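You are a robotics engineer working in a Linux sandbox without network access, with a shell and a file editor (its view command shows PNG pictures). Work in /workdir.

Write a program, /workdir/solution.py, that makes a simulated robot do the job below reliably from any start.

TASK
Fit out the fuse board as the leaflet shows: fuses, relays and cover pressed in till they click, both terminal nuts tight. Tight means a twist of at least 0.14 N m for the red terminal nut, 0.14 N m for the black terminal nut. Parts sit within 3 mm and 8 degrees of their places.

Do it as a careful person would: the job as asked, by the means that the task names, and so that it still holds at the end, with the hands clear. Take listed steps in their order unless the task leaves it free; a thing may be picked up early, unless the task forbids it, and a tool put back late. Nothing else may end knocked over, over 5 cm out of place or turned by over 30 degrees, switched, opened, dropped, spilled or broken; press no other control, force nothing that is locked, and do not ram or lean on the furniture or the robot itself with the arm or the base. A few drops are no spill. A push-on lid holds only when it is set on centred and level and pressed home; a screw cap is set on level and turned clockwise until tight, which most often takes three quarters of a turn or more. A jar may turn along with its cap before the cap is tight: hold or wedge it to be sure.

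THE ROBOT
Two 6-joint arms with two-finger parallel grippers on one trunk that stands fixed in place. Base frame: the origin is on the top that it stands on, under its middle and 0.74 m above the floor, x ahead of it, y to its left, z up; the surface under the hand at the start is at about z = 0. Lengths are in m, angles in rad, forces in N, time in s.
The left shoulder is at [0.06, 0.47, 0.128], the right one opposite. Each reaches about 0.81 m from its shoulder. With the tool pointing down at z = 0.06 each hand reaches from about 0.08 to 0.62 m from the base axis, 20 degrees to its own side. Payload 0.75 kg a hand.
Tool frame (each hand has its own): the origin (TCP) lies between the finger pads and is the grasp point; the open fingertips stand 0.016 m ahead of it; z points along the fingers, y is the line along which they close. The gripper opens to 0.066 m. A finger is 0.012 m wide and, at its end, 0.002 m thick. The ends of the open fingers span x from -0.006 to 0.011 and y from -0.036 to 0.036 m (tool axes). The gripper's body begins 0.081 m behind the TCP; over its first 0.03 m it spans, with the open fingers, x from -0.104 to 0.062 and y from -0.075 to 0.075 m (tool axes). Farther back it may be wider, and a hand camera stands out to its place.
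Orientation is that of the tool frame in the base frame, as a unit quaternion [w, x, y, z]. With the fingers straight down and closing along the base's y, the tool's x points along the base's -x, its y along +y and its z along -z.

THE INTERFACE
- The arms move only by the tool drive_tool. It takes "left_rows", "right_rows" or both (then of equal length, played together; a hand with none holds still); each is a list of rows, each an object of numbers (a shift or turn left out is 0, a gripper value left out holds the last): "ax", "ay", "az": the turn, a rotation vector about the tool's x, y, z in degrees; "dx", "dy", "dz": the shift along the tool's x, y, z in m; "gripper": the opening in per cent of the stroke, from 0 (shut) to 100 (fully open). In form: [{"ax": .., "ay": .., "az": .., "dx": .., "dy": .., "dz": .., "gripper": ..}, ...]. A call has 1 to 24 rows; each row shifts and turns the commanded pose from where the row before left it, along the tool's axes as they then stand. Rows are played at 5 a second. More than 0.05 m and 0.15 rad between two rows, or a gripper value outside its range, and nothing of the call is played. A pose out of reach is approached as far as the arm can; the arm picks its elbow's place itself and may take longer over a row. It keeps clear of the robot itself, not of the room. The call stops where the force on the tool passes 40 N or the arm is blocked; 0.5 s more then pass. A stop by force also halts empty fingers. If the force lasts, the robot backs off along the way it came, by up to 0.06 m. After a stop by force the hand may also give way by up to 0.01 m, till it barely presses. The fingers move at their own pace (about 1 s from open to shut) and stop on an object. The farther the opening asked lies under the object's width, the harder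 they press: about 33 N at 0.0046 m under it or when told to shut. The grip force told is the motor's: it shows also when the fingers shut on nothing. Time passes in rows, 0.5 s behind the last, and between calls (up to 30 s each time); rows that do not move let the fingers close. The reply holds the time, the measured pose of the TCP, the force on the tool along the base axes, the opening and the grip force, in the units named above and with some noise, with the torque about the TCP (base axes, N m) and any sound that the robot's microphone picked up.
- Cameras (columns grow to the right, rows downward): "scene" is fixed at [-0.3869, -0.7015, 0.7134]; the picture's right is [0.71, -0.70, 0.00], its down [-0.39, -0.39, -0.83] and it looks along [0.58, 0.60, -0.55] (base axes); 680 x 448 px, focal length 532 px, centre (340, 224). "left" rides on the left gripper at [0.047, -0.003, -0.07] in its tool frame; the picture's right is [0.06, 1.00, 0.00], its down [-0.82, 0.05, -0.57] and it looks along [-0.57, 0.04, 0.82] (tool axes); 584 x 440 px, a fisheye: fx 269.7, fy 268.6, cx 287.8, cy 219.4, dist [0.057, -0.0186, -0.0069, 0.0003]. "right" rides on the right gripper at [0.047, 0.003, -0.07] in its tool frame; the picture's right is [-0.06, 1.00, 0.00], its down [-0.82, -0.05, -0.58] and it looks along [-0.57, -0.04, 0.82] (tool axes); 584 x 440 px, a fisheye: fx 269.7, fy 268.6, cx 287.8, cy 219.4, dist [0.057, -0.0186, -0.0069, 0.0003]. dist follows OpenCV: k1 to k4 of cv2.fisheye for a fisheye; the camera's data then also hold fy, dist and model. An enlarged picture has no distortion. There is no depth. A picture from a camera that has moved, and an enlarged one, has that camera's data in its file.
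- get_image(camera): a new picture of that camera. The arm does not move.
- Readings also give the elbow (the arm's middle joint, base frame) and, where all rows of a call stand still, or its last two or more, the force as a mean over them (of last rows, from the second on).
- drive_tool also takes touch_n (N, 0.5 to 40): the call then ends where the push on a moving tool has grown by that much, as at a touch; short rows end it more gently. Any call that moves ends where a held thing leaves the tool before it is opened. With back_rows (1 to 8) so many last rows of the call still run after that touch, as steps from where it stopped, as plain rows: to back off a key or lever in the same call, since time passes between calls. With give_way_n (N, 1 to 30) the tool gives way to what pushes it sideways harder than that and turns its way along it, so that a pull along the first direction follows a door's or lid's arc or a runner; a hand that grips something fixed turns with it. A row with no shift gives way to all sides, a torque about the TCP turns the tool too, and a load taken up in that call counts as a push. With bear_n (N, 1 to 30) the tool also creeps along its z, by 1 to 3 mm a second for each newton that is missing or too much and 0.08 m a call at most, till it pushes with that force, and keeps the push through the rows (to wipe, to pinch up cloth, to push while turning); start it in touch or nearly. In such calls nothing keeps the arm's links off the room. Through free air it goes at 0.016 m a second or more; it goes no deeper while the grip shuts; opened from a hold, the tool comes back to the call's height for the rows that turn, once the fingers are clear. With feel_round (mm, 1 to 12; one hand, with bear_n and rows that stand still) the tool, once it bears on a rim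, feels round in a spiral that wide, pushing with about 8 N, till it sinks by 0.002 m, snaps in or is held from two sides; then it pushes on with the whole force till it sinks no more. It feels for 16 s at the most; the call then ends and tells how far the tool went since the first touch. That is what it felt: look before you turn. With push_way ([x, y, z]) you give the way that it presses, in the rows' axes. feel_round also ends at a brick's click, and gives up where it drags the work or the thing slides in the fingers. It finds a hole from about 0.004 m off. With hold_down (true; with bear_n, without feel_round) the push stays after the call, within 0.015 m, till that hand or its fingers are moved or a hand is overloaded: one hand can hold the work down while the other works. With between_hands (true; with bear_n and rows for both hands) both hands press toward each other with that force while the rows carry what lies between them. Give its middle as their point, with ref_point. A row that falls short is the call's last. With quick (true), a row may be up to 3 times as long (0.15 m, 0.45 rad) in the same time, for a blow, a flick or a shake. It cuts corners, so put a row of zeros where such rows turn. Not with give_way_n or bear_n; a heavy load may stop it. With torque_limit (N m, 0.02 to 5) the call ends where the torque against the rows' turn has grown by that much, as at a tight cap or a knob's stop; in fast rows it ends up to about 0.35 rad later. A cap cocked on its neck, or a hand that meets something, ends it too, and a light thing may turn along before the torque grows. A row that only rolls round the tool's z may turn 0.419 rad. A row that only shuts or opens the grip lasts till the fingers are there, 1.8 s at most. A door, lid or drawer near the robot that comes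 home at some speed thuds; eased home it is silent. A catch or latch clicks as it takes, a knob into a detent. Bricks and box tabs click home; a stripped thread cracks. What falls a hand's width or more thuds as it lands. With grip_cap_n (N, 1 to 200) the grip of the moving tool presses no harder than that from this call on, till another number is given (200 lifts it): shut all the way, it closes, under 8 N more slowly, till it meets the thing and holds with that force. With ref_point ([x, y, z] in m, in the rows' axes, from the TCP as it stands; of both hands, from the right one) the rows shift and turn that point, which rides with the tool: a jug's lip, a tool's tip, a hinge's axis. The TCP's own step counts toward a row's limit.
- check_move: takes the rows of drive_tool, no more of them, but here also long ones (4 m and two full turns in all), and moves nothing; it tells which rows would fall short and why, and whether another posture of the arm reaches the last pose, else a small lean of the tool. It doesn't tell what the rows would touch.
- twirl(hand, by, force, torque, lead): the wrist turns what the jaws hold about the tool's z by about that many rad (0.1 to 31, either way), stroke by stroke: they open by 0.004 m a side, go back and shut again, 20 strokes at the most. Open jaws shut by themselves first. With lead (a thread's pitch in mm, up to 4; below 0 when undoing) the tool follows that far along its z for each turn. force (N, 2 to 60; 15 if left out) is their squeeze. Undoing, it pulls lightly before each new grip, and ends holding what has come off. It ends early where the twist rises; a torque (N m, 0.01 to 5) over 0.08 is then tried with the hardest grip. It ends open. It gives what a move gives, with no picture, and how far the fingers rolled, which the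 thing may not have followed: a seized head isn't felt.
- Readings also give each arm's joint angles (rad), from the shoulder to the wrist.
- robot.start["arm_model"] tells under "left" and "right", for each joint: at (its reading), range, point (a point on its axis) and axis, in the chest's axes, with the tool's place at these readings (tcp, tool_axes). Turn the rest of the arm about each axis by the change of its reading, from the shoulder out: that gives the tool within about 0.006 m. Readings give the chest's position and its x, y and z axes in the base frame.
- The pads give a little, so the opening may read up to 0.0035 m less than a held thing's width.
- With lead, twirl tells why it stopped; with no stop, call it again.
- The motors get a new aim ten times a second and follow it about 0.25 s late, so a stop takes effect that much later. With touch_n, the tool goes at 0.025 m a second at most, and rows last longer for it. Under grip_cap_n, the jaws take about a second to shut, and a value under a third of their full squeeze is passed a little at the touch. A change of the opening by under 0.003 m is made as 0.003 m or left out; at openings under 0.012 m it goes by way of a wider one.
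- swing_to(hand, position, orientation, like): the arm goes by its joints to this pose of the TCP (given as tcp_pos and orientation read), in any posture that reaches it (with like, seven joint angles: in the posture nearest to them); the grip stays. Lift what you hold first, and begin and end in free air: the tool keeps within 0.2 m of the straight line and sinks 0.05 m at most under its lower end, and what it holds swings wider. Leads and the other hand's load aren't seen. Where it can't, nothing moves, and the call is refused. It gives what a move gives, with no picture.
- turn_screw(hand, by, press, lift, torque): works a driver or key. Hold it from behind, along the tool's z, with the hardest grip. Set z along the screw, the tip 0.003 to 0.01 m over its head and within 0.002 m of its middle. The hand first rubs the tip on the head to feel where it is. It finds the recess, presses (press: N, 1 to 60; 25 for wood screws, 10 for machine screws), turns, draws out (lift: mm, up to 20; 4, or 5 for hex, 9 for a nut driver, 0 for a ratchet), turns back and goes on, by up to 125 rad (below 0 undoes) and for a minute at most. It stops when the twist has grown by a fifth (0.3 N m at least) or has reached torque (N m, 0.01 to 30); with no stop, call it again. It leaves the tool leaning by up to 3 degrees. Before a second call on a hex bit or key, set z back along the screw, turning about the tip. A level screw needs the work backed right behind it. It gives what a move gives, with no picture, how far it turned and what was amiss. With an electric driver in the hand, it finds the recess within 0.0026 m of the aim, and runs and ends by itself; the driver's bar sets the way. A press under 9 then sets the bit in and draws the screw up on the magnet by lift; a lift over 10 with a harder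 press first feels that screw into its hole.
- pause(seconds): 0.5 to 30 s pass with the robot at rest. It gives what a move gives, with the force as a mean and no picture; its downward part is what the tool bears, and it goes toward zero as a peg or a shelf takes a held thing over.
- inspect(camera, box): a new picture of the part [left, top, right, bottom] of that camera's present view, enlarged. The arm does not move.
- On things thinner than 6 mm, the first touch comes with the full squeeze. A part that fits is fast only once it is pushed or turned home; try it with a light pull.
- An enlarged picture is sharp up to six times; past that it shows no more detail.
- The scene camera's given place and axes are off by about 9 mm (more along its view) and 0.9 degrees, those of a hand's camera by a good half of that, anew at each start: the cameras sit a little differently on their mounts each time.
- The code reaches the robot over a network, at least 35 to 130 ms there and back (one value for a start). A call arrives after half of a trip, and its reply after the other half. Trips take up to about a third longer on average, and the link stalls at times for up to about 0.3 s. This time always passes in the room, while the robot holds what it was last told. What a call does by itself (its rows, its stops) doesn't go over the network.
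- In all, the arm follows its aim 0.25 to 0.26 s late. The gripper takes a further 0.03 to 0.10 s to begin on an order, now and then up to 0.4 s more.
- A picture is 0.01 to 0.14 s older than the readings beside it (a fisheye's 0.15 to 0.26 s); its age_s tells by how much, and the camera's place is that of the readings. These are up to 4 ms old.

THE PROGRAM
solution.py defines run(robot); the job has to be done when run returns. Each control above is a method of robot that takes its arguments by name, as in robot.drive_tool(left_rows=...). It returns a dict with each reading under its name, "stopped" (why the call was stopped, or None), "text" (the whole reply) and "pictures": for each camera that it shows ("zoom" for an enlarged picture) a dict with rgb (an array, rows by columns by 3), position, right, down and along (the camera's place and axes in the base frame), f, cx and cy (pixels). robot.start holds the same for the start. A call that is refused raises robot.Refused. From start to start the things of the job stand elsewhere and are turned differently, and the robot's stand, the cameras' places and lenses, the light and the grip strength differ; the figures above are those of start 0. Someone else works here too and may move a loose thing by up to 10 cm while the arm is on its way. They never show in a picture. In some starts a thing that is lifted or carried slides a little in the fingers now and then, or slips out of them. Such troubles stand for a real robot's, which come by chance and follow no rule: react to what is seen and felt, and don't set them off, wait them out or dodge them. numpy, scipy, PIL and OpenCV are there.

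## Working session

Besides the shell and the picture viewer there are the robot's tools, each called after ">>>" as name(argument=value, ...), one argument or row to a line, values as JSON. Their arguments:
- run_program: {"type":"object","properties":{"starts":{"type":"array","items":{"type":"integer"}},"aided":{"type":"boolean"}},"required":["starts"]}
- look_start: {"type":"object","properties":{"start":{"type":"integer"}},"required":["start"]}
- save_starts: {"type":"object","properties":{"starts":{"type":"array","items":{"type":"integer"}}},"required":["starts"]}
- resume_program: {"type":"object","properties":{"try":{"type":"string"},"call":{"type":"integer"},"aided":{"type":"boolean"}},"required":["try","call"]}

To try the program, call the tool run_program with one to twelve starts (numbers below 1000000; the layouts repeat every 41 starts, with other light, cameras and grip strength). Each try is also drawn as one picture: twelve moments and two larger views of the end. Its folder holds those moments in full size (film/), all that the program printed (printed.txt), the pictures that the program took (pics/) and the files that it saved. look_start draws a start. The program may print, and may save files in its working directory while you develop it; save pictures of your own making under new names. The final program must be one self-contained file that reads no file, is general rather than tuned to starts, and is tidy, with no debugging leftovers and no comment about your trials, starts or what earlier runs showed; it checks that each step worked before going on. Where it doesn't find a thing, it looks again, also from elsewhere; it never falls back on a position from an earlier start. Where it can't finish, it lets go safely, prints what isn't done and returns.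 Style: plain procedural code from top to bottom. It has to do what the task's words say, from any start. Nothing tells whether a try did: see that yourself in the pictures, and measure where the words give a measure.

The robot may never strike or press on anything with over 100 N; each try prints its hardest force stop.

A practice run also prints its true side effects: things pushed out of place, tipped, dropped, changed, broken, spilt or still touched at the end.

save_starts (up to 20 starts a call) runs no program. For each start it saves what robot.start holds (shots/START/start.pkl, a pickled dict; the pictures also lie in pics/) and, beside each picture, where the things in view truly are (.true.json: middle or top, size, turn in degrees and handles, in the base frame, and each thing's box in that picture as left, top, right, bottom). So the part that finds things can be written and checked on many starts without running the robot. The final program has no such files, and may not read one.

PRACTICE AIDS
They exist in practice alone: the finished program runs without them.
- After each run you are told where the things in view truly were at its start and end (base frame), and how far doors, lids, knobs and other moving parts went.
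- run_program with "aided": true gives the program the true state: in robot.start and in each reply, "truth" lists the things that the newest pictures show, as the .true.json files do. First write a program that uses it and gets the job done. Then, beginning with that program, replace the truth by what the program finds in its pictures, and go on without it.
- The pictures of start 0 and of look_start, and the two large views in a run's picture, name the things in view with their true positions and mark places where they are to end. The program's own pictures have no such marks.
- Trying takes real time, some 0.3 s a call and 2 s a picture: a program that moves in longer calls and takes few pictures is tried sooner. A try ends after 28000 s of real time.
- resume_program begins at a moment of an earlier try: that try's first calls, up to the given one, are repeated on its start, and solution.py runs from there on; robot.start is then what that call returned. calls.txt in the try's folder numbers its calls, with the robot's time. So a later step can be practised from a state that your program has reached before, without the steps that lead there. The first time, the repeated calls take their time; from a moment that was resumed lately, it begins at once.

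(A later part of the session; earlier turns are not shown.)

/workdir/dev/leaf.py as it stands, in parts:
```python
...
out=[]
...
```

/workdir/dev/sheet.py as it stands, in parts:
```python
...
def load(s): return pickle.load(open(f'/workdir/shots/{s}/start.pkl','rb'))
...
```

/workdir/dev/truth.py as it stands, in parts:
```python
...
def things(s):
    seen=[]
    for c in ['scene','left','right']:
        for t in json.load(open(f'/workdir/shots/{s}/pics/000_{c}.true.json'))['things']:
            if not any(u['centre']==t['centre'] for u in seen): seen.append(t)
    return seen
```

```bash
cd /workdir/dev && for f in truth.py cam.py kin.py lib0.py mont.py; do echo "#### $f"; cat $f; done
```

```text
#### truth.py
import json
def things(s):
    seen=[]
    for c in ['scene','left','right']:
        for t in json.load(open(f'/workdir/shots/{s}/pics/000_{c}.true.json'))['things']:
            if not any(u['centre']==t['centre'] for u in seen): seen.append(t)
    return seen
#### cam.py
import numpy as np, cv2, pickle, json
from scipy.spatial.transform import Rotation as Rot
def camR(p): 
    R=np.array([p['right'],p['down'],p['along']],float).T
    u,_,vt=np.linalg.svd(R); return u@vt
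def proj_c(p,X):
    X=np.asarray(X,float)
    if p.get('model')=='fisheye':
        r=np.hypot(X[...,0],X[...,1]); th=np.arctan2(r,X[...,2]); k=p['dist']; t2=th*th
        s=th*(1+t2*(k[0]+t2*(k[1]+t2*(k[2]+t2*k[3]))))/np.maximum(r,1e-9)
        return np.stack([p['cx']+p['f']*s*X[...,0],p['cy']+p['fy']*s*X[...,1]],-1)
    return np.stack([p['cx']+p['f']*X[...,0]/X[...,2],p['cy']+p.get('fy',p['f'])*X[...,1]/X[...,2]],-1)
def proj(p,X): return proj_c(p,(np.asarray(X,float)-p['position'])@camR(p))
def ray_c(p,uv):
    uv=np.asarray(uv,float); x=(uv[...,0]-p['cx'])/p['f']; y=(uv[...,1]-p['cy'])/p.get('fy',p['f'])
    if p.get('model')=='fisheye':
        rd=np.hypot(x,y); th=rd.copy(); k=p['dist']
        for _ in range(10):
            t2=th*th; th=rd/(1+t2*(k[0]+t2*(k[1]+t2*(k[2]+t2*k[3]))))
        s=np.sin(th)/np.maximum(rd,1e-9); return np.stack([x*s,y*s,np.cos(th)],-1)
    d=np.stack([x,y,np.ones_like(x)],-1); return d/np.linalg.norm(d,axis=-1,keepdims=True)
def back(p,uv,z):
    d=ray_c(p,uv)@camR(p).T; return p['position']+d*((z-p['position'][2])/d[...,2])[...,None]
#### kin.py
import numpy as np
from scipy.spatial.transform import Rotation as Rot
SIDE={'left':1,'right':-1}
L1,L2,L3,OFF=0.30594,0.3,0.2,0.1974
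def rz(a): c,s=np.cos(a),np.sin(a); return np.array([[c,-s,0],[s,c,0],[0,0,1.]])
def ry(a): c,s=np.cos(a),np.sin(a); return np.array([[c,0,s],[0,1.,0],[-s,0,c]])
def rx(a): c,s=np.cos(a),np.sin(a); return np.array([[1.,0,0],[0,c,-s],[0,s,c]])
def sh(h): return np.array([0.06,0.47*SIDE[h],0.128])
def canon(h,j):
    s=-SIDE[h]; return np.array([s*j[0],j[1],j[3],s*j[4],j[5],s*j[6]])
def fk(h,q,full=False):
    A=rz(q[0]); e=sh(h)+A@ry(q[1]+OFF)[:,2]*L1; F=A@ry(q[1]+q[2]); w=e+F[:,2]*L2
    R=F@rz(q[3])@ry(q[4])@rz(q[5]); p=w+R[:,2]*L3
    if full: return p,R,[sh(h),sh(h),e,w,w,w],[A[:,2],A[:,1],A[:,1],F[:,2],(F@rz(q[3]))[:,1],R[:,2]]
    return p,R
LO=np.array([-3.05,-1.81,0.035,-3.05,-1.83,-3.05]);HI=np.array([3.05,1.22,3.1,3.05,2.199,3.05])
def ik(h,p,R,margin=0.15):
    d=np.asarray(p)-R[:,2]*L3-sh(h); r=np.hypot(d[0],d[1]); D=np.hypot(r,d[2])
    if D>L1+L2-0.003: return None
    a=np.arctan2(r,d[2]); a1=a-np.arccos((L1**2+D**2-L2**2)/(2*L1*D)); a2=a+np.arccos((L2**2+D**2-L1**2)/(2*L2*D))
    psi=np.arctan2(d[1],d[0]); M=(rz(psi)@ry(a2)).T@R
    q=np.array([psi,a1-OFF,a2-a1+OFF,np.arctan2(M[1,2],M[0,2]),np.arccos(np.clip(M[2,2],-1,1)),np.arctan2(M[2,1],-M[2,0])])
    return q if (q>LO+margin).all() and (q<HI-margin).all() else None
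def Jac(h,q):
    p,R,pts,ax=fk(h,q,True); return np.array([np.r_[np.cross(a,p-c),a] for c,a in zip(pts,ax)]).T
#### lib0.py
import numpy as np, cv2, pickle
from scipy.spatial.transform import Rotation as Rot
def Rq(q): return Rot.from_quat([q[1],q[2],q[3],q[0]]).as_matrix()
DOWN=np.diag([-1.,1,-1])
def Rx(d): return Rot.from_euler('x',d,degrees=True).as_matrix()
def Ry(d): return Rot.from_euler('y',d,degrees=True).as_matrix()
def Rz(d): return Rot.from_euler('z',d,degrees=True).as_matrix()
class B:
    def __init__(s,robot):
        s.robot=robot; st=robot.start; s.last=st; s.log=[]
        s.cmd={h:(np.array(st[h+'_tcp_pos']),Rq(st[h+'_orientation'])) for h in ('left','right')}
    def go(s,h,p,R,grip=None,step=0.04,**kw):
        p0,R0=s.cmd[h]; p=np.array(p,float)
        rv=Rot.from_matrix(R0.T@R).as_rotvec()
        n=int(max(1,np.ceil(np.linalg.norm(p-p0)/step),np.ceil(np.linalg.norm(rv)/0.14)))
        rows=[];Rc=R0
        for i in range(n):
            d=Rc.T@(p-p0)/n; a=np.degrees(rv/n)
            rows.append(dict(dx=d[0],dy=d[1],dz=d[2],ax=a[0],ay=a[1],az=a[2]))
            if grip is not None: rows[-1]['gripper']=grip
            Rc=Rc@Rot.from_rotvec(rv/n).as_matrix()
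        for i in range(0,n,24):
            r=s.robot.drive_tool(**{h+'_rows':rows[i:i+24]},**kw)
        s.cmd[h]=(p,R); s.last=r
        e=np.array(r[h+'_tcp_pos'])-p; er=np.degrees(Rot.from_matrix(Rq(r[h+'_orientation'])@R.T).as_rotvec())
        print(h,p.round(4),'err',(e*1000).round(1),er.round(1),'q',r[h+'_joint angles'],'F',r[h+'_wrist_force'],'w',r[h+'_grip_width'],r['stopped'])
        return r
    def pic(s,cam,box=None,tag=''):
        r=s.robot.get_image(camera=cam) if box is None else s.robot.inspect(camera=cam,box=box)
        p=r['pictures'][cam if box is None else 'zoom']
        s.log.append(dict(cam=cam,box=box,pic=p,tag=tag,state={k:v for k,v in s.last.items() if k not in('pictures',)},reply={k:v for k,v in r.items() if k!='pictures'}))
        return p
    def save(s,name): pickle.dump(s.log,open(name,'wb'))
from kin import *
def rows_between(poses):
    rows=[]
    for (p0,R0),(p1,R1) in zip(poses,poses[1:]):
        d=R0.T@(p1-p0); a=np.degrees(Rot.from_matrix(R0.T@R1).as_rotvec())
        rows.append(dict(dx=d[0],dy=d[1],dz=d[2],ax=a[0],ay=a[1],az=a[2]))
    return rows
def jpath(h,q0,q1):
    n=1
    while True:
        ps=[fk(h,q0+(q1-q0)*t) for t in np.linspace(0,1,n+1)]
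        if all(np.linalg.norm(a[0]-b[0])<0.045 and Rot.from_matrix(a[1].T@b[1]).magnitude()<0.14 for a,b in zip(ps,ps[1:])): return ps
        n+=1
def jgo(b,h,p,R,settle=3):
    q0=ik(h,*b.cmd[h],margin=-1); q1=ik(h,p,R,margin=0)
    rows=rows_between(jpath(h,q0,q1))+[{'dx':0}]*settle
    for i in range(0,len(rows),24): r=b.robot.drive_tool(**{h+'_rows':rows[i:i+24]})
    b.cmd[h]=(np.array(p),R); b.last=r
    e=np.array(r[h+'_tcp_pos'])-p; er=np.degrees(Rot.from_matrix(Rq(r[h+'_orientation'])@R.T).as_rotvec())
    print(h,np.round(p,4),'err',(e*1000).round(1),er.round(1),'dq',((canon(h,r[h+'_joint angles'])-q1)*1000).round(0),r['stopped'])
    return r
HULL=np.array([[x,y,z] for x in(-.104,.062) for y in(-.075,.075) for z in(-.081,-.12)]+[[0,.036,.016],[0,-.036,.016]])
#### mont.py
import sys, cv2, numpy as np
# mont.py out cols scale files...
out,cols,sc=sys.argv[1],int(sys.argv[2]),float(sys.argv[3])
ims=[]
for f in sys.argv[4:]:
    rot=f.endswith('@r'); f=f.replace('@r','')
    im=cv2.imread(f)
    if rot: im=im[::-1,::-1].copy()
    im=cv2.resize(im,None,fx=sc,fy=sc,interpolation=cv2.INTER_CUBIC if sc>1 else cv2.INTER_AREA)
    cv2.putText(im,f.split('/')[-1][:-4],(3,14),0,0.5,(0,255,255),1)
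    ims.append(im)
H=max(i.shape[0] for i in ims);W=max(i.shape[1] for i in ims)
ims=[cv2.copyMakeBorder(i,0,H-i.shape[0],0,W-i.shape[1],cv2.BORDER_CONSTANT) for i in ims]
while len(ims)%cols: ims.append(np.zeros_like(ims[0]))
cv2.imwrite(out,np.vstack([np.hstack(ims[i:i+cols]) for i in range(0,len(ims),cols)]))
```

```bash
cd /workdir/dev && for f in bcal.py bcal4.py bcal5.py aerr.py leaf.py; do echo "#### $f"; cat $f; done
```

```text
#### bcal.py
# calibration of the board's dimensions from many views
import sys; sys.path.insert(0,'/workdir/dev')
from cam import *
from scipy.optimize import least_squares
from scipy.ndimage import map_coordinates
np.set_printoptions(precision=2,suppress=True,linewidth=170)
P0=dict(L=137.5,W=70,H=19.5,pu0=-131,pu1=69,pv0=-56.5,pv1=63.5,ph=24,pc=2,su=-109.5,sp=33.2,sv0=-20,sv1=28.5,hl=17.7,hw=6.9,hh=36,
 il=13,iw=1.3,ih=33,ru=36.3,rv0=-21,rv1=29.5,rl=17.6,rw=14.7,rh=38,tu=109.4,tv0=-34.6,tv1=37.3,tr=12,th=26,wr=7.5,wh=27.5,au=162,av=11,ah=5,
 gu=130.2,gv0=-18.2,gv1=22.3,gl=5,gw=1.6)
RB=1.5
def seg(a,b,step=3,m=0.12):
    a=np.array(a,float);b=np.array(b,float);return a,b
def rect(u0,u1,v0,v1,z):
    c=[(u0,v0,z),(u1,v0,z),(u1,v1,z),(u0,v1,z)]; N=[(0,-1,0),(1,0,0),(0,1,0),(-1,0,0)]
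    return [(np.array(c[i],float),np.array(c[(i+1)%4],float),np.array(N[i],float)) for i in range(4)]
def model(p):
    E=[] # a,b,outward normal, kind, n
    def add(es,kind,n):
        for (a,b,N),k in zip(es,n*2): E.append((a,b,N,kind,k))
    def box(u0,u1,v0,v1,z0,z1,kind,n,nz):
        add(rect(u0,u1,v0,v1,z1),kind+'top',n); add(rect(u0,u1,v0,v1,z0),kind+'bot',n)
    box(-p['L'],p['L'],-p['W'],p['W'],0,p['H'],'base',(50,26),0)
    add(rect(p['pu0'],p['pu1'],p['pv0'],p['pv1'],p['ph']-p['pc']),'plate',(40,24))
    B=[]
    for v in (p['sv0'],p['sv1']):
        for i in range(4):
            u=p['su']+i*p['sp']; box(u-p['hw'],u+p['hw'],v-p['hl'],v+p['hl'],p['ph'],p['hh'],'hous',(4,9),0)
            B.append((u-p['hw'],v-p['hl'],0,u+p['hw'],v+p['hl'],p['hh']))
    for v in (p['rv0'],p['rv1']):
        u=p['ru']; box(u-p['rl'],u+p['rl'],v-p['rw'],v+p['rw'],p['ph'],p['rh'],'hous',(9,8),0)
        B.append((u-p['rl'],v-p['rw'],0,u+p['rl'],v+p['rw'],p['rh']))
    B.append((-p['L'],-p['W'],0,p['L'],p['W'],p['H']))
    for s in (-1,1): box(min(s*p['L'],s*p['au']),max(s*p['L'],s*p['au']),-p['av'],p['av'],0,p['ah'],'tab',(5,5),0)
    add(rect(p['gu']-p['gl'],p['gu']+p['gl'],p['gv0']-p['gw'],p['gv0']+p['gw'],p['H']),'sign',(4,1))
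    pts=[];tan=[];nor=[];kinds=[]
    for a,b,N,k,n in E:
        for t in (np.arange(n)+1)/(n+1): pts.append(a+(b-a)*t);tan.append((b-a)/np.linalg.norm(b-a));nor.append(N);kinds.append(k)
    for v,r,z,k in ((p['tv0'],p['wr'],p['wh'],'washer'),(p['tv1'],p['tr'],p['th'],'ring')):
        for a in np.arange(20)*np.pi/10:
            N=np.array([np.cos(a),np.sin(a),0]); pts.append(np.array([p['tu'],v,z])+r*N);tan.append([-N[1],N[0],0]);nor.append(N);kinds.append(k)
    return np.array(pts)/1000,np.array(tan),np.array(nor),np.array(kinds),np.array(B)/1000
def hidden(P,c,B):
    d=c-P; d/=np.linalg.norm(d,axis=1)[:,None]; o=P+d*0.0012
    t0=(B[None,:,:3]-o[:,None])/d[:,None]; t1=(B[None,:,3:]-o[:,None])/d[:,None]
    lo=np.minimum(t0,t1).max(2); hi=np.maximum(t0,t1).min(2)
    return ((hi>np.maximum(lo,0))).any(1)
def pose(v,x): 
    return v['R']@Rot.from_rotvec(x[:3]).as_matrix(), v['c']+x[3:]
def corr(v,p,rng):
    P,T,N,K,B=model(p); R,c=v['R'],v['c']; pic=v['pic']
    front=((c-P)*N).sum(1)>0
    pol=np.zeros(len(P)) # +1: brighter outward
    ok=np.zeros(len(P),bool)
    def st(m,s): ok[m]=True; pol[m]=s
    st((K=='basetop')&~front,1); st((K=='tabtop')&~front,1); st((K=='houstop')&~front,1); st((K=='housbot')&front,1)
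    steep=((c-P)*N).sum(1)/np.linalg.norm(c-P,axis=1)
    st((K=='houstop')&(steep>0.25),-1)
    st((K=='plate')&~front,-1); st(K=='sign',-1); st((K=='washer'),-1); st((K=='ring')&~front,-1)
    ok&=~hidden(P,c,B)
    uv=proj_c(pic,(P-c)@R); t=proj_c(pic,(P+T*1e-4-c)@R)-uv; t/=np.linalg.norm(t,axis=1)[:,None]; n=np.stack([t[:,1],-t[:,0]],1)
    dirn=np.where((K=='houstop')[:,None]&front[:,None],N-[0,0,1.],N)
    n*=np.sign(((proj_c(pic,(P+dirn*1e-4-c)@R)-uv)*n).sum(1))[:,None]
    h,w=v['g'].shape; ok&=(uv[:,0]>6)&(uv[:,0]<w-6)&(uv[:,1]>6)&(uv[:,1]<h-6)&(((P-c)@R)[:,2]>0.02)
    s=np.arange(-rng,rng+.01,0.5)
    prof=0
    for k in (-2,-1,0,1,2):
        q=uv[:,None]+s[None,:,None]*n[:,None]+k*t[:,None]-0.5*v.get('half',0)
        prof=prof+map_coordinates(v['g'],[q[...,1],q[...,0]],order=1,mode='nearest')/5
    g=(prof[:,2:]-prof[:,:-2])*pol[:,None]; s=s[1:-1]
    j=np.argmax(g*np.exp(-0.5*(s/rng*1.3)**2),1); j=np.clip(j,1,len(s)-2); i=np.arange(len(P))
    a,b,cc=g[i,j-1],g[i,j],g[i,j+1]; ok&=(b>0.03)&(b>=a)&(b>=cc)
    off=s[j]+0.5*np.clip(0.5*(a-cc)/np.minimum(a-2*b+cc,-1e-9),-1,1)
    return np.where(ok)[0],(uv+n*off[:,None])[ok],n[ok]
def res(v,x,P,C):
    R,c=pose(v,x); i,m,n=C; return ((proj_c(v['pic'],(P[i]-c)@R)-m)*n).sum(1)
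def fit(v,p,rngs):
    P=model(p)[0]
    for rng in rngs:
        C=corr(v,p,rng)
        r=least_squares(lambda x:np.r_[res(v,x,P,C),x[:3]/0.03,x[3:]/0.01],np.zeros(6),loss='soft_l1',f_scale=max(0.5,rng/8),x_scale=[1,1,1,.1,.1,.1])
        v['R'],v['c']=pose(v,r.x)
    return C,np.median(np.abs(r.fun))
def draw(v,p,C=None):
    im=np.clip((v['pic']['rgb'][:,:,::-1]/255.)**0.6*255,0,255).astype(np.uint8).copy(); P=model(p)[0]
    if C is not None: P=P[C[0]]
    for u in proj_c(v['pic'],(P-v['c'])@v['R']):
        if abs(u).max()<3000: cv2.circle(im,(int(u[0]*16),int(u[1]*16)),12,(0,255,0),-1,16,4)
    return im
def mk(pic,O,yaw):
    Rb=Rot.from_euler('z',yaw,degrees=True).as_matrix()
    g=cv2.GaussianBlur(np.log(pic['rgb'].astype(np.float32).mean(2)+12),(0,0),0.7)
    return dict(pic=pic,g=g,R=Rb.T@camR(pic),c=Rb.T@(pic['position']-O))
def coarse(v,p,rng=60):
    P,T,N,K,B=model(p); best=None
    g=cv2.GaussianBlur(v['g'],(0,0),2.0); gx=cv2.Sobel(g,-1,1,0)/8; gy=cv2.Sobel(g,-1,0,1)/8
    c=v['c']; front=((c-P)*N).sum(1)>0
    m=(((K=='basetop')|(K=='tabtop')|(K=='houstop'))&~front)|(((K=='housbot')|(K=='basebot'))&front); m&=~hidden(P,c,B); P,T,N=P[m],T[m],N[m]
    f=v['pic']['f']; h,w=g.shape
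    for roll in np.radians(np.arange(-6,6.1,1.5)):
      for a in np.arange(-rng,rng+1,3)/f:
        Rs=v['R']@Rot.from_rotvec([[a,b,roll] for b in np.arange(-rng,rng+1,3)/f]).as_matrix()
        uv=proj_c(v['pic'],(P-c)@Rs); n=proj_c(v['pic'],(P+N*1e-4-c)@Rs)-uv; n/=np.linalg.norm(n,axis=-1)[...,None]
        x=uv[...,0].round().astype(int);y=uv[...,1].round().astype(int); ins=(x>=0)&(x<w)&(y>=0)&(y<h); x=x.clip(0,w-1);y=y.clip(0,h-1)
        sc=(np.clip(gx[y,x]*n[...,0]+gy[y,x]*n[...,1],-.05,.05)*ins).sum(1); j=sc.argmax()
        if best is None or sc[j]>best[0]: best=(sc[j],Rs[j])
    v['R']=best[1]
if __name__=='__main__':
    L=pickle.load(open('/workdir/runs/005_start0/geo0.pkl','rb')); O=np.array([0.2985,-0.0861,0]); yaw=-90.13
    V=[]; p=dict(P0)
    for k in (0,3,6):
        v=mk(L[k]['pic'],O,yaw); R0,c0=v['R'].copy(),v['c'].copy(); coarse(v,p,40); C,e=fit(v,p,[8,6,4,3,2]); V.append(v)
        print(k,len(C[0]),e,np.degrees(Rot.from_matrix(R0.T@v['R']).as_rotvec()),(v['c']-c0)*1000)
        for j in (1,2):
            z=mk(L[k+j]['pic'],O,yaw); z['R'],z['c']=v['R'].copy(),v['c'].copy(); C,e=fit(z,p,[6,4,3]); V.append(z); print(' ',len(C[0]),e,(z['c']-c0)*1000)
    for k in (-4,-3):
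        v=mk(L[k]['pic'],O,yaw); C,e=fit(v,p,[8,5,3]); V.append(v); print(k,len(C[0]),e)
    pickle.dump(V,open('/workdir/dev/V.pkl','wb'))
    ims=[cv2.copyMakeBorder(i,0,584-i.shape[0],0,680-i.shape[1],0) for i in [draw(V[k],p,corr(V[k],p,3)) for k in (0,1,4,5,9,10)]]
    cv2.imwrite('/workdir/view/a.png',np.vstack([np.hstack(ims[:3]),np.hstack(ims[3:])]))
#### bcal4.py
import os; os.environ['OMP_NUM_THREADS']='1'; os.environ['OPENBLAS_NUM_THREADS']='1'
from bcal import *
import bcal
def jac(pic,X):
    uv=proj_c(pic,X); D=np.stack([(proj_c(pic,X+e*1e-5)-uv)/1e-5 for e in np.eye(3)],-1)
    return uv,D
def skew(X):
    S=np.zeros(X.shape[:-1]+(3,3)); S[...,0,1]=-X[...,2];S[...,0,2]=X[...,1];S[...,1,0]=X[...,2];S[...,1,2]=-X[...,0];S[...,2,0]=-X[...,1];S[...,2,1]=X[...,0]; return S
def J6(v,P):
    X=(P-v['c'])@v['R']; uv,D=jac(v['pic'],X)
    return uv,np.concatenate([D@skew(X),-D@v['R'].T],-1),D
def fit2(v,p,rngs,M=None):
    P=model(p)[0]
    for rng in rngs:
        C=corr(v,p,rng); i,m,n=C
        for it in range(3):
            uv,J,_=J6(v,P[i]); r=((uv-m)*n).sum(1); A=(J*n[:,:,None]).sum(1); w=1/(1+(r/max(.5,rng/4))**2)
            x=-np.linalg.solve((A*w[:,None]).T@A+np.diag([1e3]*3+[1e4]*3),(A*w[:,None]).T@r); v['R'],v['c']=pose(v,x)
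    return C,r
def coarse2(v,p,top=4):
    P,T,N,K,B=model(p); c=v['c']; front=((c-P)*N).sum(1)>0
    g=cv2.GaussianBlur(v['g'],(0,0),2.0); gx=cv2.Sobel(g,-1,1,0)/8; gy=cv2.Sobel(g,-1,0,1)/8
    m=(((K=='basetop')|(K=='tabtop')|(K=='houstop'))&~front)|(((K=='housbot')|(K=='basebot'))&front); m&=~hidden(P,c,B); m&=np.arange(len(m))%2==0; P,T,N=P[m],T[m],N[m]
    uv,J,D=J6(v,P); t=(D@(T@v['R'])[...,None])[...,0]; t/=np.linalg.norm(t,axis=1)[:,None]; n=np.stack([t[:,1],-t[:,0]],1); n*=np.sign(((D@(N@v['R'])[...,None])[...,0]*n).sum(1))[:,None]
    h,w=g.shape; out=[]; ab=np.radians(np.mgrid[-11:11.1:.7,-11:11.1:.7].reshape(2,-1).T)
    for roll in np.radians(np.arange(-8,8.1,2)):
        for tz in (-.016,-.008,0,.008,.016):
            X=np.c_[ab,np.full(len(ab),roll),np.tile(v['R'][:,2]*tz,(len(ab),1))]
            q=uv[None]+np.einsum('pij,hj->hpi',J,X); x=q[...,0].round().astype(int);y=q[...,1].round().astype(int); ins=(x>=0)&(x<w)&(y>=0)&(y<h); x=x.clip(0,w-1);y=y.clip(0,h-1)
            sc=(np.clip(gx[y,x]*n[:,0]+gy[y,x]*n[:,1],-.06,.06)*ins).sum(1); j=sc.argmax(); out.append((sc[j],X[j]))
    out.sort(key=lambda a:-a[0]); res_=[]
    for sc,x in out[:top]:
        u=dict(v); u['R'],u['c']=pose(v,x); C,r=fit2(u,p,[8,6,5,4,3,3,2,2]); res_.append(((abs(r)<.5).sum(),u['R'],u['c']))
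    b=max(res_,key=lambda a:a[0]); v['R'],v['c']=b[1:]; return [a[0] for a in res_]
if __name__=='__main__':
    p=dict(P0,W=70.3,H=19,pu0=-126.5,pu1=71,pv0=-59,pv1=59,ph=24.6,su=-104.8,sp=32.65,sv0=-24.3,sv1=24.3,hl=18,hw=6.2,hh=37.5,ru=40.3,rv0=-25.4,rv1=25.4,rl=17.4,rw=14.4,rh=40,tu=108.8,tv0=-35.5,tv1=35.5,tr=13,th=25.5,wr=8,wh=28.5,au=160,av=11.5,ah=4,gu=129,gv0=-17.8,gl=5,gw=2.5)
    L=pickle.load(open('/workdir/runs/006_start0/geo1.pkl','rb')); O=np.array([0.305,-0.078,0]); yaw=-90.13
    V=[]
    for e in L:
        v=mk(e['pic'],O,yaw); v['e']=e; v['R0'],v['c0']=v['R'].copy(),v['c'].copy()
        if e['cam']=='scene': continue
        if e['box'] is None: s=coarse2(v,p)
        else: v['R'],v['c']=V[-1]['R'].copy(),V[-1]['c'].copy(); C,r=fit2(v,p,[4,3,3]); s=(abs(r)<.5).sum()
        print(e['cam'],e['box'] is None,s,np.degrees(Rot.from_matrix(v['R']@v['R0'].T).as_rotvec()),(v['c']-v['c0'])*1000)
        V.append(v)
    pickle.dump((V,p),open('V4.pkl','wb'))
#### bcal5.py
from bcal4 import *
V,p=pickle.load(open('V4.pkl','rb'))
W,_=pickle.load(open('V2.pkl','rb'))
V=[v for i,v in enumerate(V) if i!=7]
A=V+W
keys='W H pu0 pu1 pv0 pv1 ph su sp sv0 sv1 hl hw hh ru rv0 rv1 rl rw rh tu tv0 tv1 tr th wr wh au av ah gu gv0 gl gw'.split()
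for rng in [5,4,4,3,3,3,2.5,2.5,2,2,2,2]:
    P=model(p)[0]; dP=np.stack([(model(dict(p,**{k:p[k]+.01}))[0]-P)/.01 for k in keys],-1)
    H=np.eye(len(keys))*1;g=np.zeros(len(keys)); rs=[]
    for v in A:
        z=1 if v['pic'].get('model') else 1.6
        (i,m,n),_=fit2(v,p,[rng*z]); uv,J,D=J6(v,P[i]); r=((uv-m)*n).sum(1); w=1/(1+(r/max(.4,rng/5))**2); rs+=list(r)
        Ja=(J*n[:,:,None]).sum(1); Jb=np.einsum('pi,pij,pjk->pk',n,D@v['R'].T,dP[i])
        Haa=(Ja*w[:,None]).T@Ja+np.eye(6); Hab=(Ja*w[:,None]).T@Jb; S=np.linalg.solve(Haa,Hab)
        H+=(Jb*w[:,None]).T@Jb-Hab.T@S; g+=(Jb*w[:,None]).T@r-S.T@((Ja*w[:,None]).T@r)
    x=-np.linalg.solve(H,g); p.update({k:p[k]+d for k,d in zip(keys,x)}); print(rng,len(rs),np.median(np.abs(rs)),abs(x).max())
print({k:round(float(p[k]),2) for k in keys})
pickle.dump((V,W,p),open('V5.pkl','wb'))
ims=[cv2.copyMakeBorder(i,0,584-i.shape[0],0,680-i.shape[1],0) for i in [draw(W[k],p) for k in (1,9,10)]]
cv2.imwrite('/workdir/view/a.png',np.hstack(ims))
#### aerr.py
from bcal4 import *
from kin import *
from lib0 import Rq
V,W,p=pickle.load(open('V5.pkl','rb'))
V=[v for v in V if v['e']['box'] is None]
def grav(h,q):
    p,R,pts,ax=fk(h,q,True)
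    ms=[(0.8,(pts[1]+pts[2])/2*0+pts[1]*0.3+pts[2]*0.7),(0.75,(pts[2]+pts[3])/2),(0.1,pts[3]),(0.6,p+R@[-0.025,0,-0.11])]
    first=[0,0,1,2,2,3]
    return np.array([sum(m*9.81*np.cross(c-pts[j],[0,0,-1.])@ax[j] for m,c in ms[first[j]:]) for j in range(6)])
D=[]
for v in V:
    h=v['e']['cam']; st=v['e']['state']; q=canon(h,st[h+'_joint angles']); Rr=Rq(st[h+'_orientation']); pr=np.array(st[h+'_tcp_pos'])
    q=ik(h,pr,Rr,-1)
    D.append((h,q,grav(h,q),Rr.T@camR(v['pic']),Rr.T@(v['pic']['position']-pr),v['R'],v['c']*1.0155+[0,0,.0003]))
def run(use,verbose=False):
    def f(x):
        r=[];Rb=rz(x[2]-np.pi/2);O=np.array([x[0]+.3,x[1]-.08,x[3]])
        for h,q,tg,Rm,pm,Rc,cc in D:
            y=x[4:].reshape(2,-1)[int(h=='left')]*use
            p,R=fk(h,q+y[:6]+y[6:12]*tg+y[12:18]*np.tanh(tg/0.05))
            Rb2=Rot.from_rotvec(y[24:27]).as_matrix(); p=sh(h)+Rb2@(p-sh(h))+y[27:30]; R=Rb2@R
            c=p+R@(pm+y[21:24]); Rk=R@Rm@Rot.from_rotvec(y[18:21]).as_matrix()
            dR=Rot.from_matrix(Rb@Rc@Rk.T); 
            r+=list(np.degrees(dR.as_rotvec())*3)+list((O+Rb@cc-(Rb@Rc@Rk.T)@(c-p)-p)*1000)
        return np.r_[r,x[4:]*10]
    s=least_squares(f,np.zeros(64),loss='soft_l1'); r=s.fun[:-60].reshape(-1,6); r[:,:3]/=3
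    print('rms',np.sqrt((r**2).mean(0)),'board',s.x[:4]*1000)
    for y in s.x[4:].reshape(2,-1): print('  off',np.degrees(y[:6]),'comp',y[6:12]*1000,'lash',np.degrees(y[12:18]),'\n    cam',np.degrees(y[18:21]),y[21:24]*1000,'base',np.degrees(y[24:27]),y[27:30]*1000)
    if verbose:
        for d,e in zip(D,r): print(d[0],d[1],d[2][1:],e)
u=np.zeros(30); u[:6]=1; u[18:24]=1; run(u)
u[6:12]=1; run(u)
u[12:18]=1; run(u)
u[24:]=1; run(u,True)
#### leaf.py
from cam import *
from truth import things
from kin import rz
out=[]
for s in range(40):
    d=pickle.load(open(f'/workdir/shots/{s}/start.pkl','rb')); L=[t for t in things(s) if t['name']=='leaflet'][0]
    R=rz(np.radians(L['yaw'])); a,b=np.meshgrid(np.linspace(-.23,.23,330),np.linspace(.31,-.01,230))
    P=np.stack([a,-0.0965+b*0.451,b*0.892],-1)@R.T+[*L['centre'][:2],0]
    best=None
    for c in ('scene','left','right'):
        p=d['pictures'][c]; uv=proj(p,P).astype(np.float32); im=cv2.remap(p['rgb'],uv[...,0],uv[...,1],cv2.INTER_CUBIC)
        sc=(im[20:120,90:250].mean(2)>75).mean()*np.linalg.norm(uv[60,200]-uv[60,100])**0.3
        if best is None or sc>best[0]: best=(sc,im)
    im=best[1][15:125,80:255,::-1].copy(); im=cv2.resize(im,None,fx=1.4,fy=1.4,interpolation=cv2.INTER_CUBIC); cv2.putText(im,str(s),(2,150),0,.6,(255,0,0),2); out.append(im)
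cv2.imwrite('/workdir/view/a.png',np.vstack([np.hstack(out[i:i+8]) for i in range(0,40,8)]))
```

```bash
cd /workdir/dev && python3 - <<'E'
import re
s=open('leaf.py').read()
s=s.replace("L=[t for t in things(s) if t['name']=='leaflet'][0]","L=[t for t in things(s) if t['name']=='leaflet']\n    if not L: out.append(np.zeros_like(out[0])); continue\n    L=L[0]")
open('leaf.py','w').write(s)
E
python3 leaf.py; python3 -c "
import pickle
V,W,p=pickle.load(open('/workdir/dev/V5.pkl','rb')); print({k:round(float(v),2) for k,v in p.items()})"; cat /workdir/solution.py
```

```text
{'L': 137.5, 'W': 70.42, 'H': 17.35, 'pu0': -125.92, 'pu1': 70.86, 'pv0': -59.04, 'pv1': 59.04, 'ph': 25.34, 'pc': 2.0, 'su': -104.37, 'sp': 32.5, 'sv0': -23.56, 'sv1': 23.7, 'hl': 17.64, 'hw': 6.48, 'hh': 37.57, 'il': 13.0, 'iw': 1.3, 'ih': 33.0, 'ru': 39.43, 'rv0': -25.47, 'rv1': 25.75, 'rl': 17.28, 'rw': 14.36, 'rh': 40.47, 'tu': 108.44, 'tv0': -35.42, 'tv1': 35.54, 'tr': 12.91, 'th': 26.15, 'wr': 7.91, 'wh': 28.66, 'au': 159.38, 'av': 11.73, 'ah': 3.56, 'gu': 129.66, 'gv0': -17.86, 'gv1': 22.3, 'gl': 4.91, 'gw': 2.48}
import sys,os; sys.path.insert(0,'/workdir/dev')
from lib0 import *
np.set_printoptions(precision=2,suppress=True,linewidth=200)
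def run(robot):
    b=B(robot); log=[]
    K=np.array([100,265,227,60,60,60])
    jgo(b,'right',np.array([0.3,-0.15,0.2]),rz(np.pi/2)@ry(-0.7)@DOWN)
    jgo(b,'left',np.array([0.3,0.03,0.15]),DOWN)
    b.pic('right',[200,210,380,420])
    jgo(b,'left',np.array([0.3,0.03,0.15]),rz(-np.pi/2)@DOWN)
    b.pic('right',[200,210,380,420])
    jgo(b,'left',np.array([0.3,0.3,0.2]),DOWN)
    h='right'; R=rz(0.5)@rx(-0.55)@rz(np.pi/2)@DOWN
    robot.drive_tool(right_rows=[{'gripper':0}])
    p=np.array([0.16,-0.12,0.012])
    jgo(b,h,p+[0,0,0.1],R); jgo(b,h,p+[0,0,0.03],R); jgo(b,h,p,R)
    q0=ik(h,p,R,0); cur=[q0]; J=Jac(h,q0); print(q0)
    for F in ([0,0,-3],[0,0,-8],[0,0,-14],[0,0,-20],[6,0,-20],[-6,0,-20],[0,6,-20],[0,-6,-20],[0,0,-20],[0,0,-14],[0,0,-8],[0,0,0]):
        q=q0+J.T@np.array(F+[0,0,0],float)/K
        r=robot.drive_tool(right_rows=rows_between([fk(h,cur[0]+(q-cur[0])*t) for t in np.linspace(0,1,5)])+[{'dx':0}]*4); cur[0]=q
        qm=ik(h,r[h+'_tcp_pos'],Rq(r[h+'_orientation']),-1); W=np.r_[r[h+'_wrist_force'],r[h+'_wrist_torque']]
        print(F[:3],((np.array(r[h+'_tcp_pos'])-p)*1000).round(1),np.degrees(Rot.from_matrix(Rq(r[h+'_orientation'])@R.T).as_rotvec()).round(1),W[:3],'e',((q-qm)*1000).round(0),'tau',(-Jac(h,qm).T@W).round(2),r['stopped'] or '')
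    jgo(b,h,p+[0,0,0.1],R)
    b.save('geo2.pkl')
```

View /workdir/view/a.png

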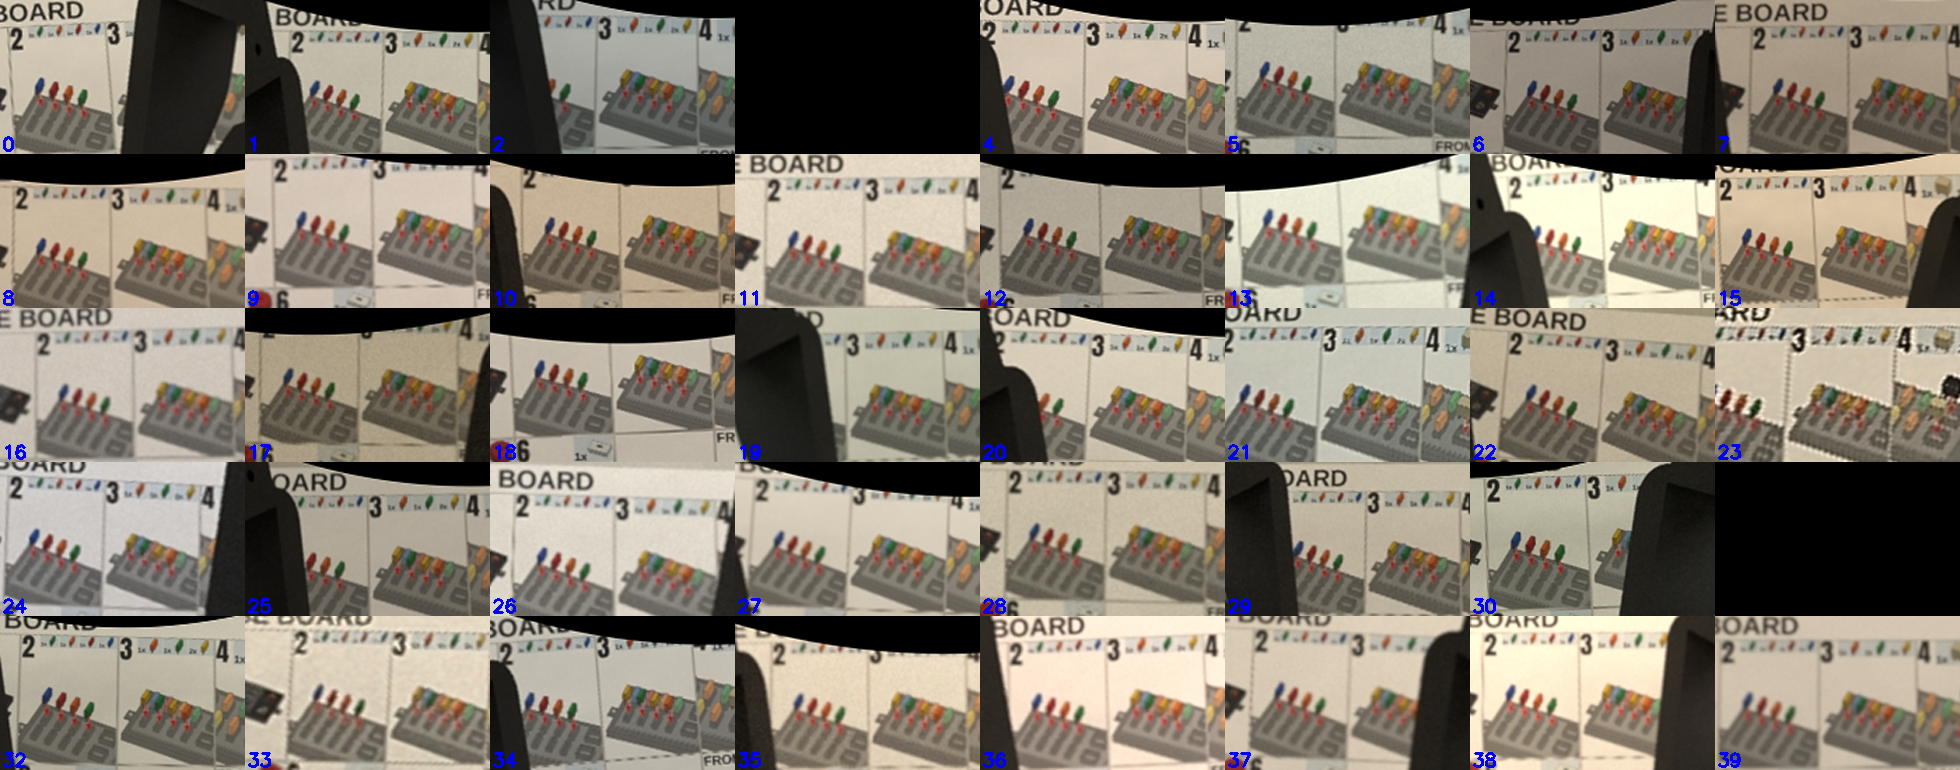

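View /workdir/start0/pics/000_scene.png

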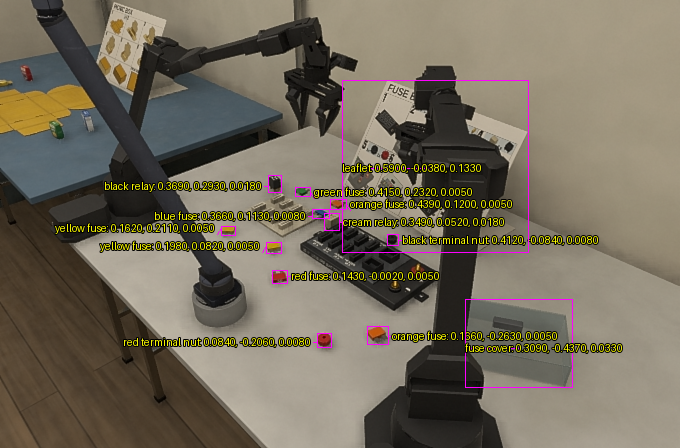

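```bash
cd /workdir && ls runs/005_start0/pics runs/004_start0/pics | head -70; python3 - <<'E'
import sys; sys.path.insert(0,'dev')
from truth import things
for t in things(0): print({k:v for k,v in t.items() if k!='box'})
E
```

```text
runs/004_start0/pics:
000_left.json
000_left.png
000_right.json
000_right.png
000_scene.json
000_scene.png
003_left.json
003_left.png
004_zoom.json
004_zoom.png
007_left.json
007_left.png
008_zoom.json
008_zoom.png
010_left.json
010_left.png
011_scene.json
011_scene.png
012_zoom.json
012_zoom.png
013_zoom.json
013_zoom.png

runs/005_start0/pics:
000_left.json
000_left.png
000_right.json
000_right.png
000_scene.json
000_scene.png
005_right.json
005_right.png
006_zoom.json
006_zoom.png
007_zoom.json
007_zoom.png
009_right.json
009_right.png
010_zoom.json
010_zoom.png
011_zoom.json
011_zoom.png
013_right.json
013_right.png
014_zoom.json
014_zoom.png
015_zoom.json
015_zoom.png
019_left.json
019_left.png
020_zoom.json
020_zoom.png
021_zoom.json
021_zoom.png
022_zoom.json
022_zoom.png
023_zoom.json
023_zoom.png
026_zoom.json
026_zoom.png
027_zoom.json
027_zoom.png
028_zoom.json
028_zoom.png
029_zoom.json
029_zoom.png
{'name': 'blue fuse', 'centre': [0.366, 0.113, 0.008], 'size': [0.009, 0.029, 0.034], 'yaw': -178.0, 'tilt': 101, 'foot_top_z': [0.0, 0.015]}
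{'name': 'red fuse', 'centre': [0.143, -0.002, 0.005], 'size': [0.009, 0.029, 0.034], 'yaw': -120.0, 'tilt': 90, 'foot_top_z': [0.0, 0.009]}
{'name': 'orange fuse', 'centre': [0.166, -0.263, 0.005], 'size': [0.009, 0.029, 0.034], 'yaw': -105.0, 'tilt': 90, 'foot_top_z': [0.0, 0.009]}
{'name': 'yellow fuse', 'centre': [0.162, 0.211, 0.005], 'size': [0.009, 0.029, 0.034], 'yaw': -135.0, 'tilt': 90, 'foot_top_z': [0.0, 0.009]}
{'name': 'green fuse', 'centre': [0.415, 0.232, 0.005], 'size': [0.009, 0.029, 0.034], 'yaw': 1.0, 'tilt': 90, 'foot_top_z': [0.0, 0.009]}
{'name': 'yellow fuse', 'centre': [0.198, 0.082, 0.005], 'size': [0.009, 0.029, 0.034], 'yaw': -116.0, 'tilt': 90, 'foot_top_z': [0.0, 0.009]}
{'name': 'orange fuse', 'centre': [0.439, 0.12, 0.005], 'size': [0.009, 0.029, 0.034], 'yaw': -178.0, 'tilt': 90, 'foot_top_z': [0.0, 0.009]}
{'name': 'black relay', 'centre': [0.369, 0.293, 0.018], 'size': [0.028, 0.022, 0.036], 'yaw': -99.0, 'tilt': 0, 'foot_top_z': [0.0, 0.036]}
{'name': 'cream relay', 'centre': [0.349, 0.052, 0.018], 'size': [0.028, 0.022, 0.036], 'yaw': -180.0, 'tilt': 0, 'foot_top_z': [0.0, 0.036]}
{'name': 'red terminal nut', 'centre': [0.084, -0.206, 0.008], 'size': [0.024, 0.024, 0.016], 'yaw': -155.0, 'tilt': 0, 'foot_top_z': [0.0, 0.016]}
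{'name': 'black terminal nut', 'centre': [0.412, -0.084, 0.008], 'size': [0.024, 0.024, 0.016], 'yaw': 159.0, 'tilt': 0, 'foot_top_z': [0.0, 0.016]}
{'name': 'fuse cover', 'centre': [0.309, -0.437, 0.033], 'size': [0.207, 0.127, 0.065], 'yaw': -60.0, 'tilt': 0, 'foot_top_z': [0.0, 0.065]}
{'name': 'leaflet', 'centre': [0.59, -0.038, 0.133], 'size': [0.42, 0.193, 0.265], 'yaw': -95.0, 'tilt': 0, 'foot_top_z': [0.0, 0.265]}
```

```bash
cd /workdir && python3 dev/mont.py view/a.png 3 1 runs/005_start0/pics/005_right.png runs/005_start0/pics/010_zoom.png runs/005_start0/pics/011_zoom.png runs/005_start0/pics/019_left.png runs/005_start0/pics/020_zoom.png runs/005_start0/pics/021_zoom.png
```

```text
(no output)
```

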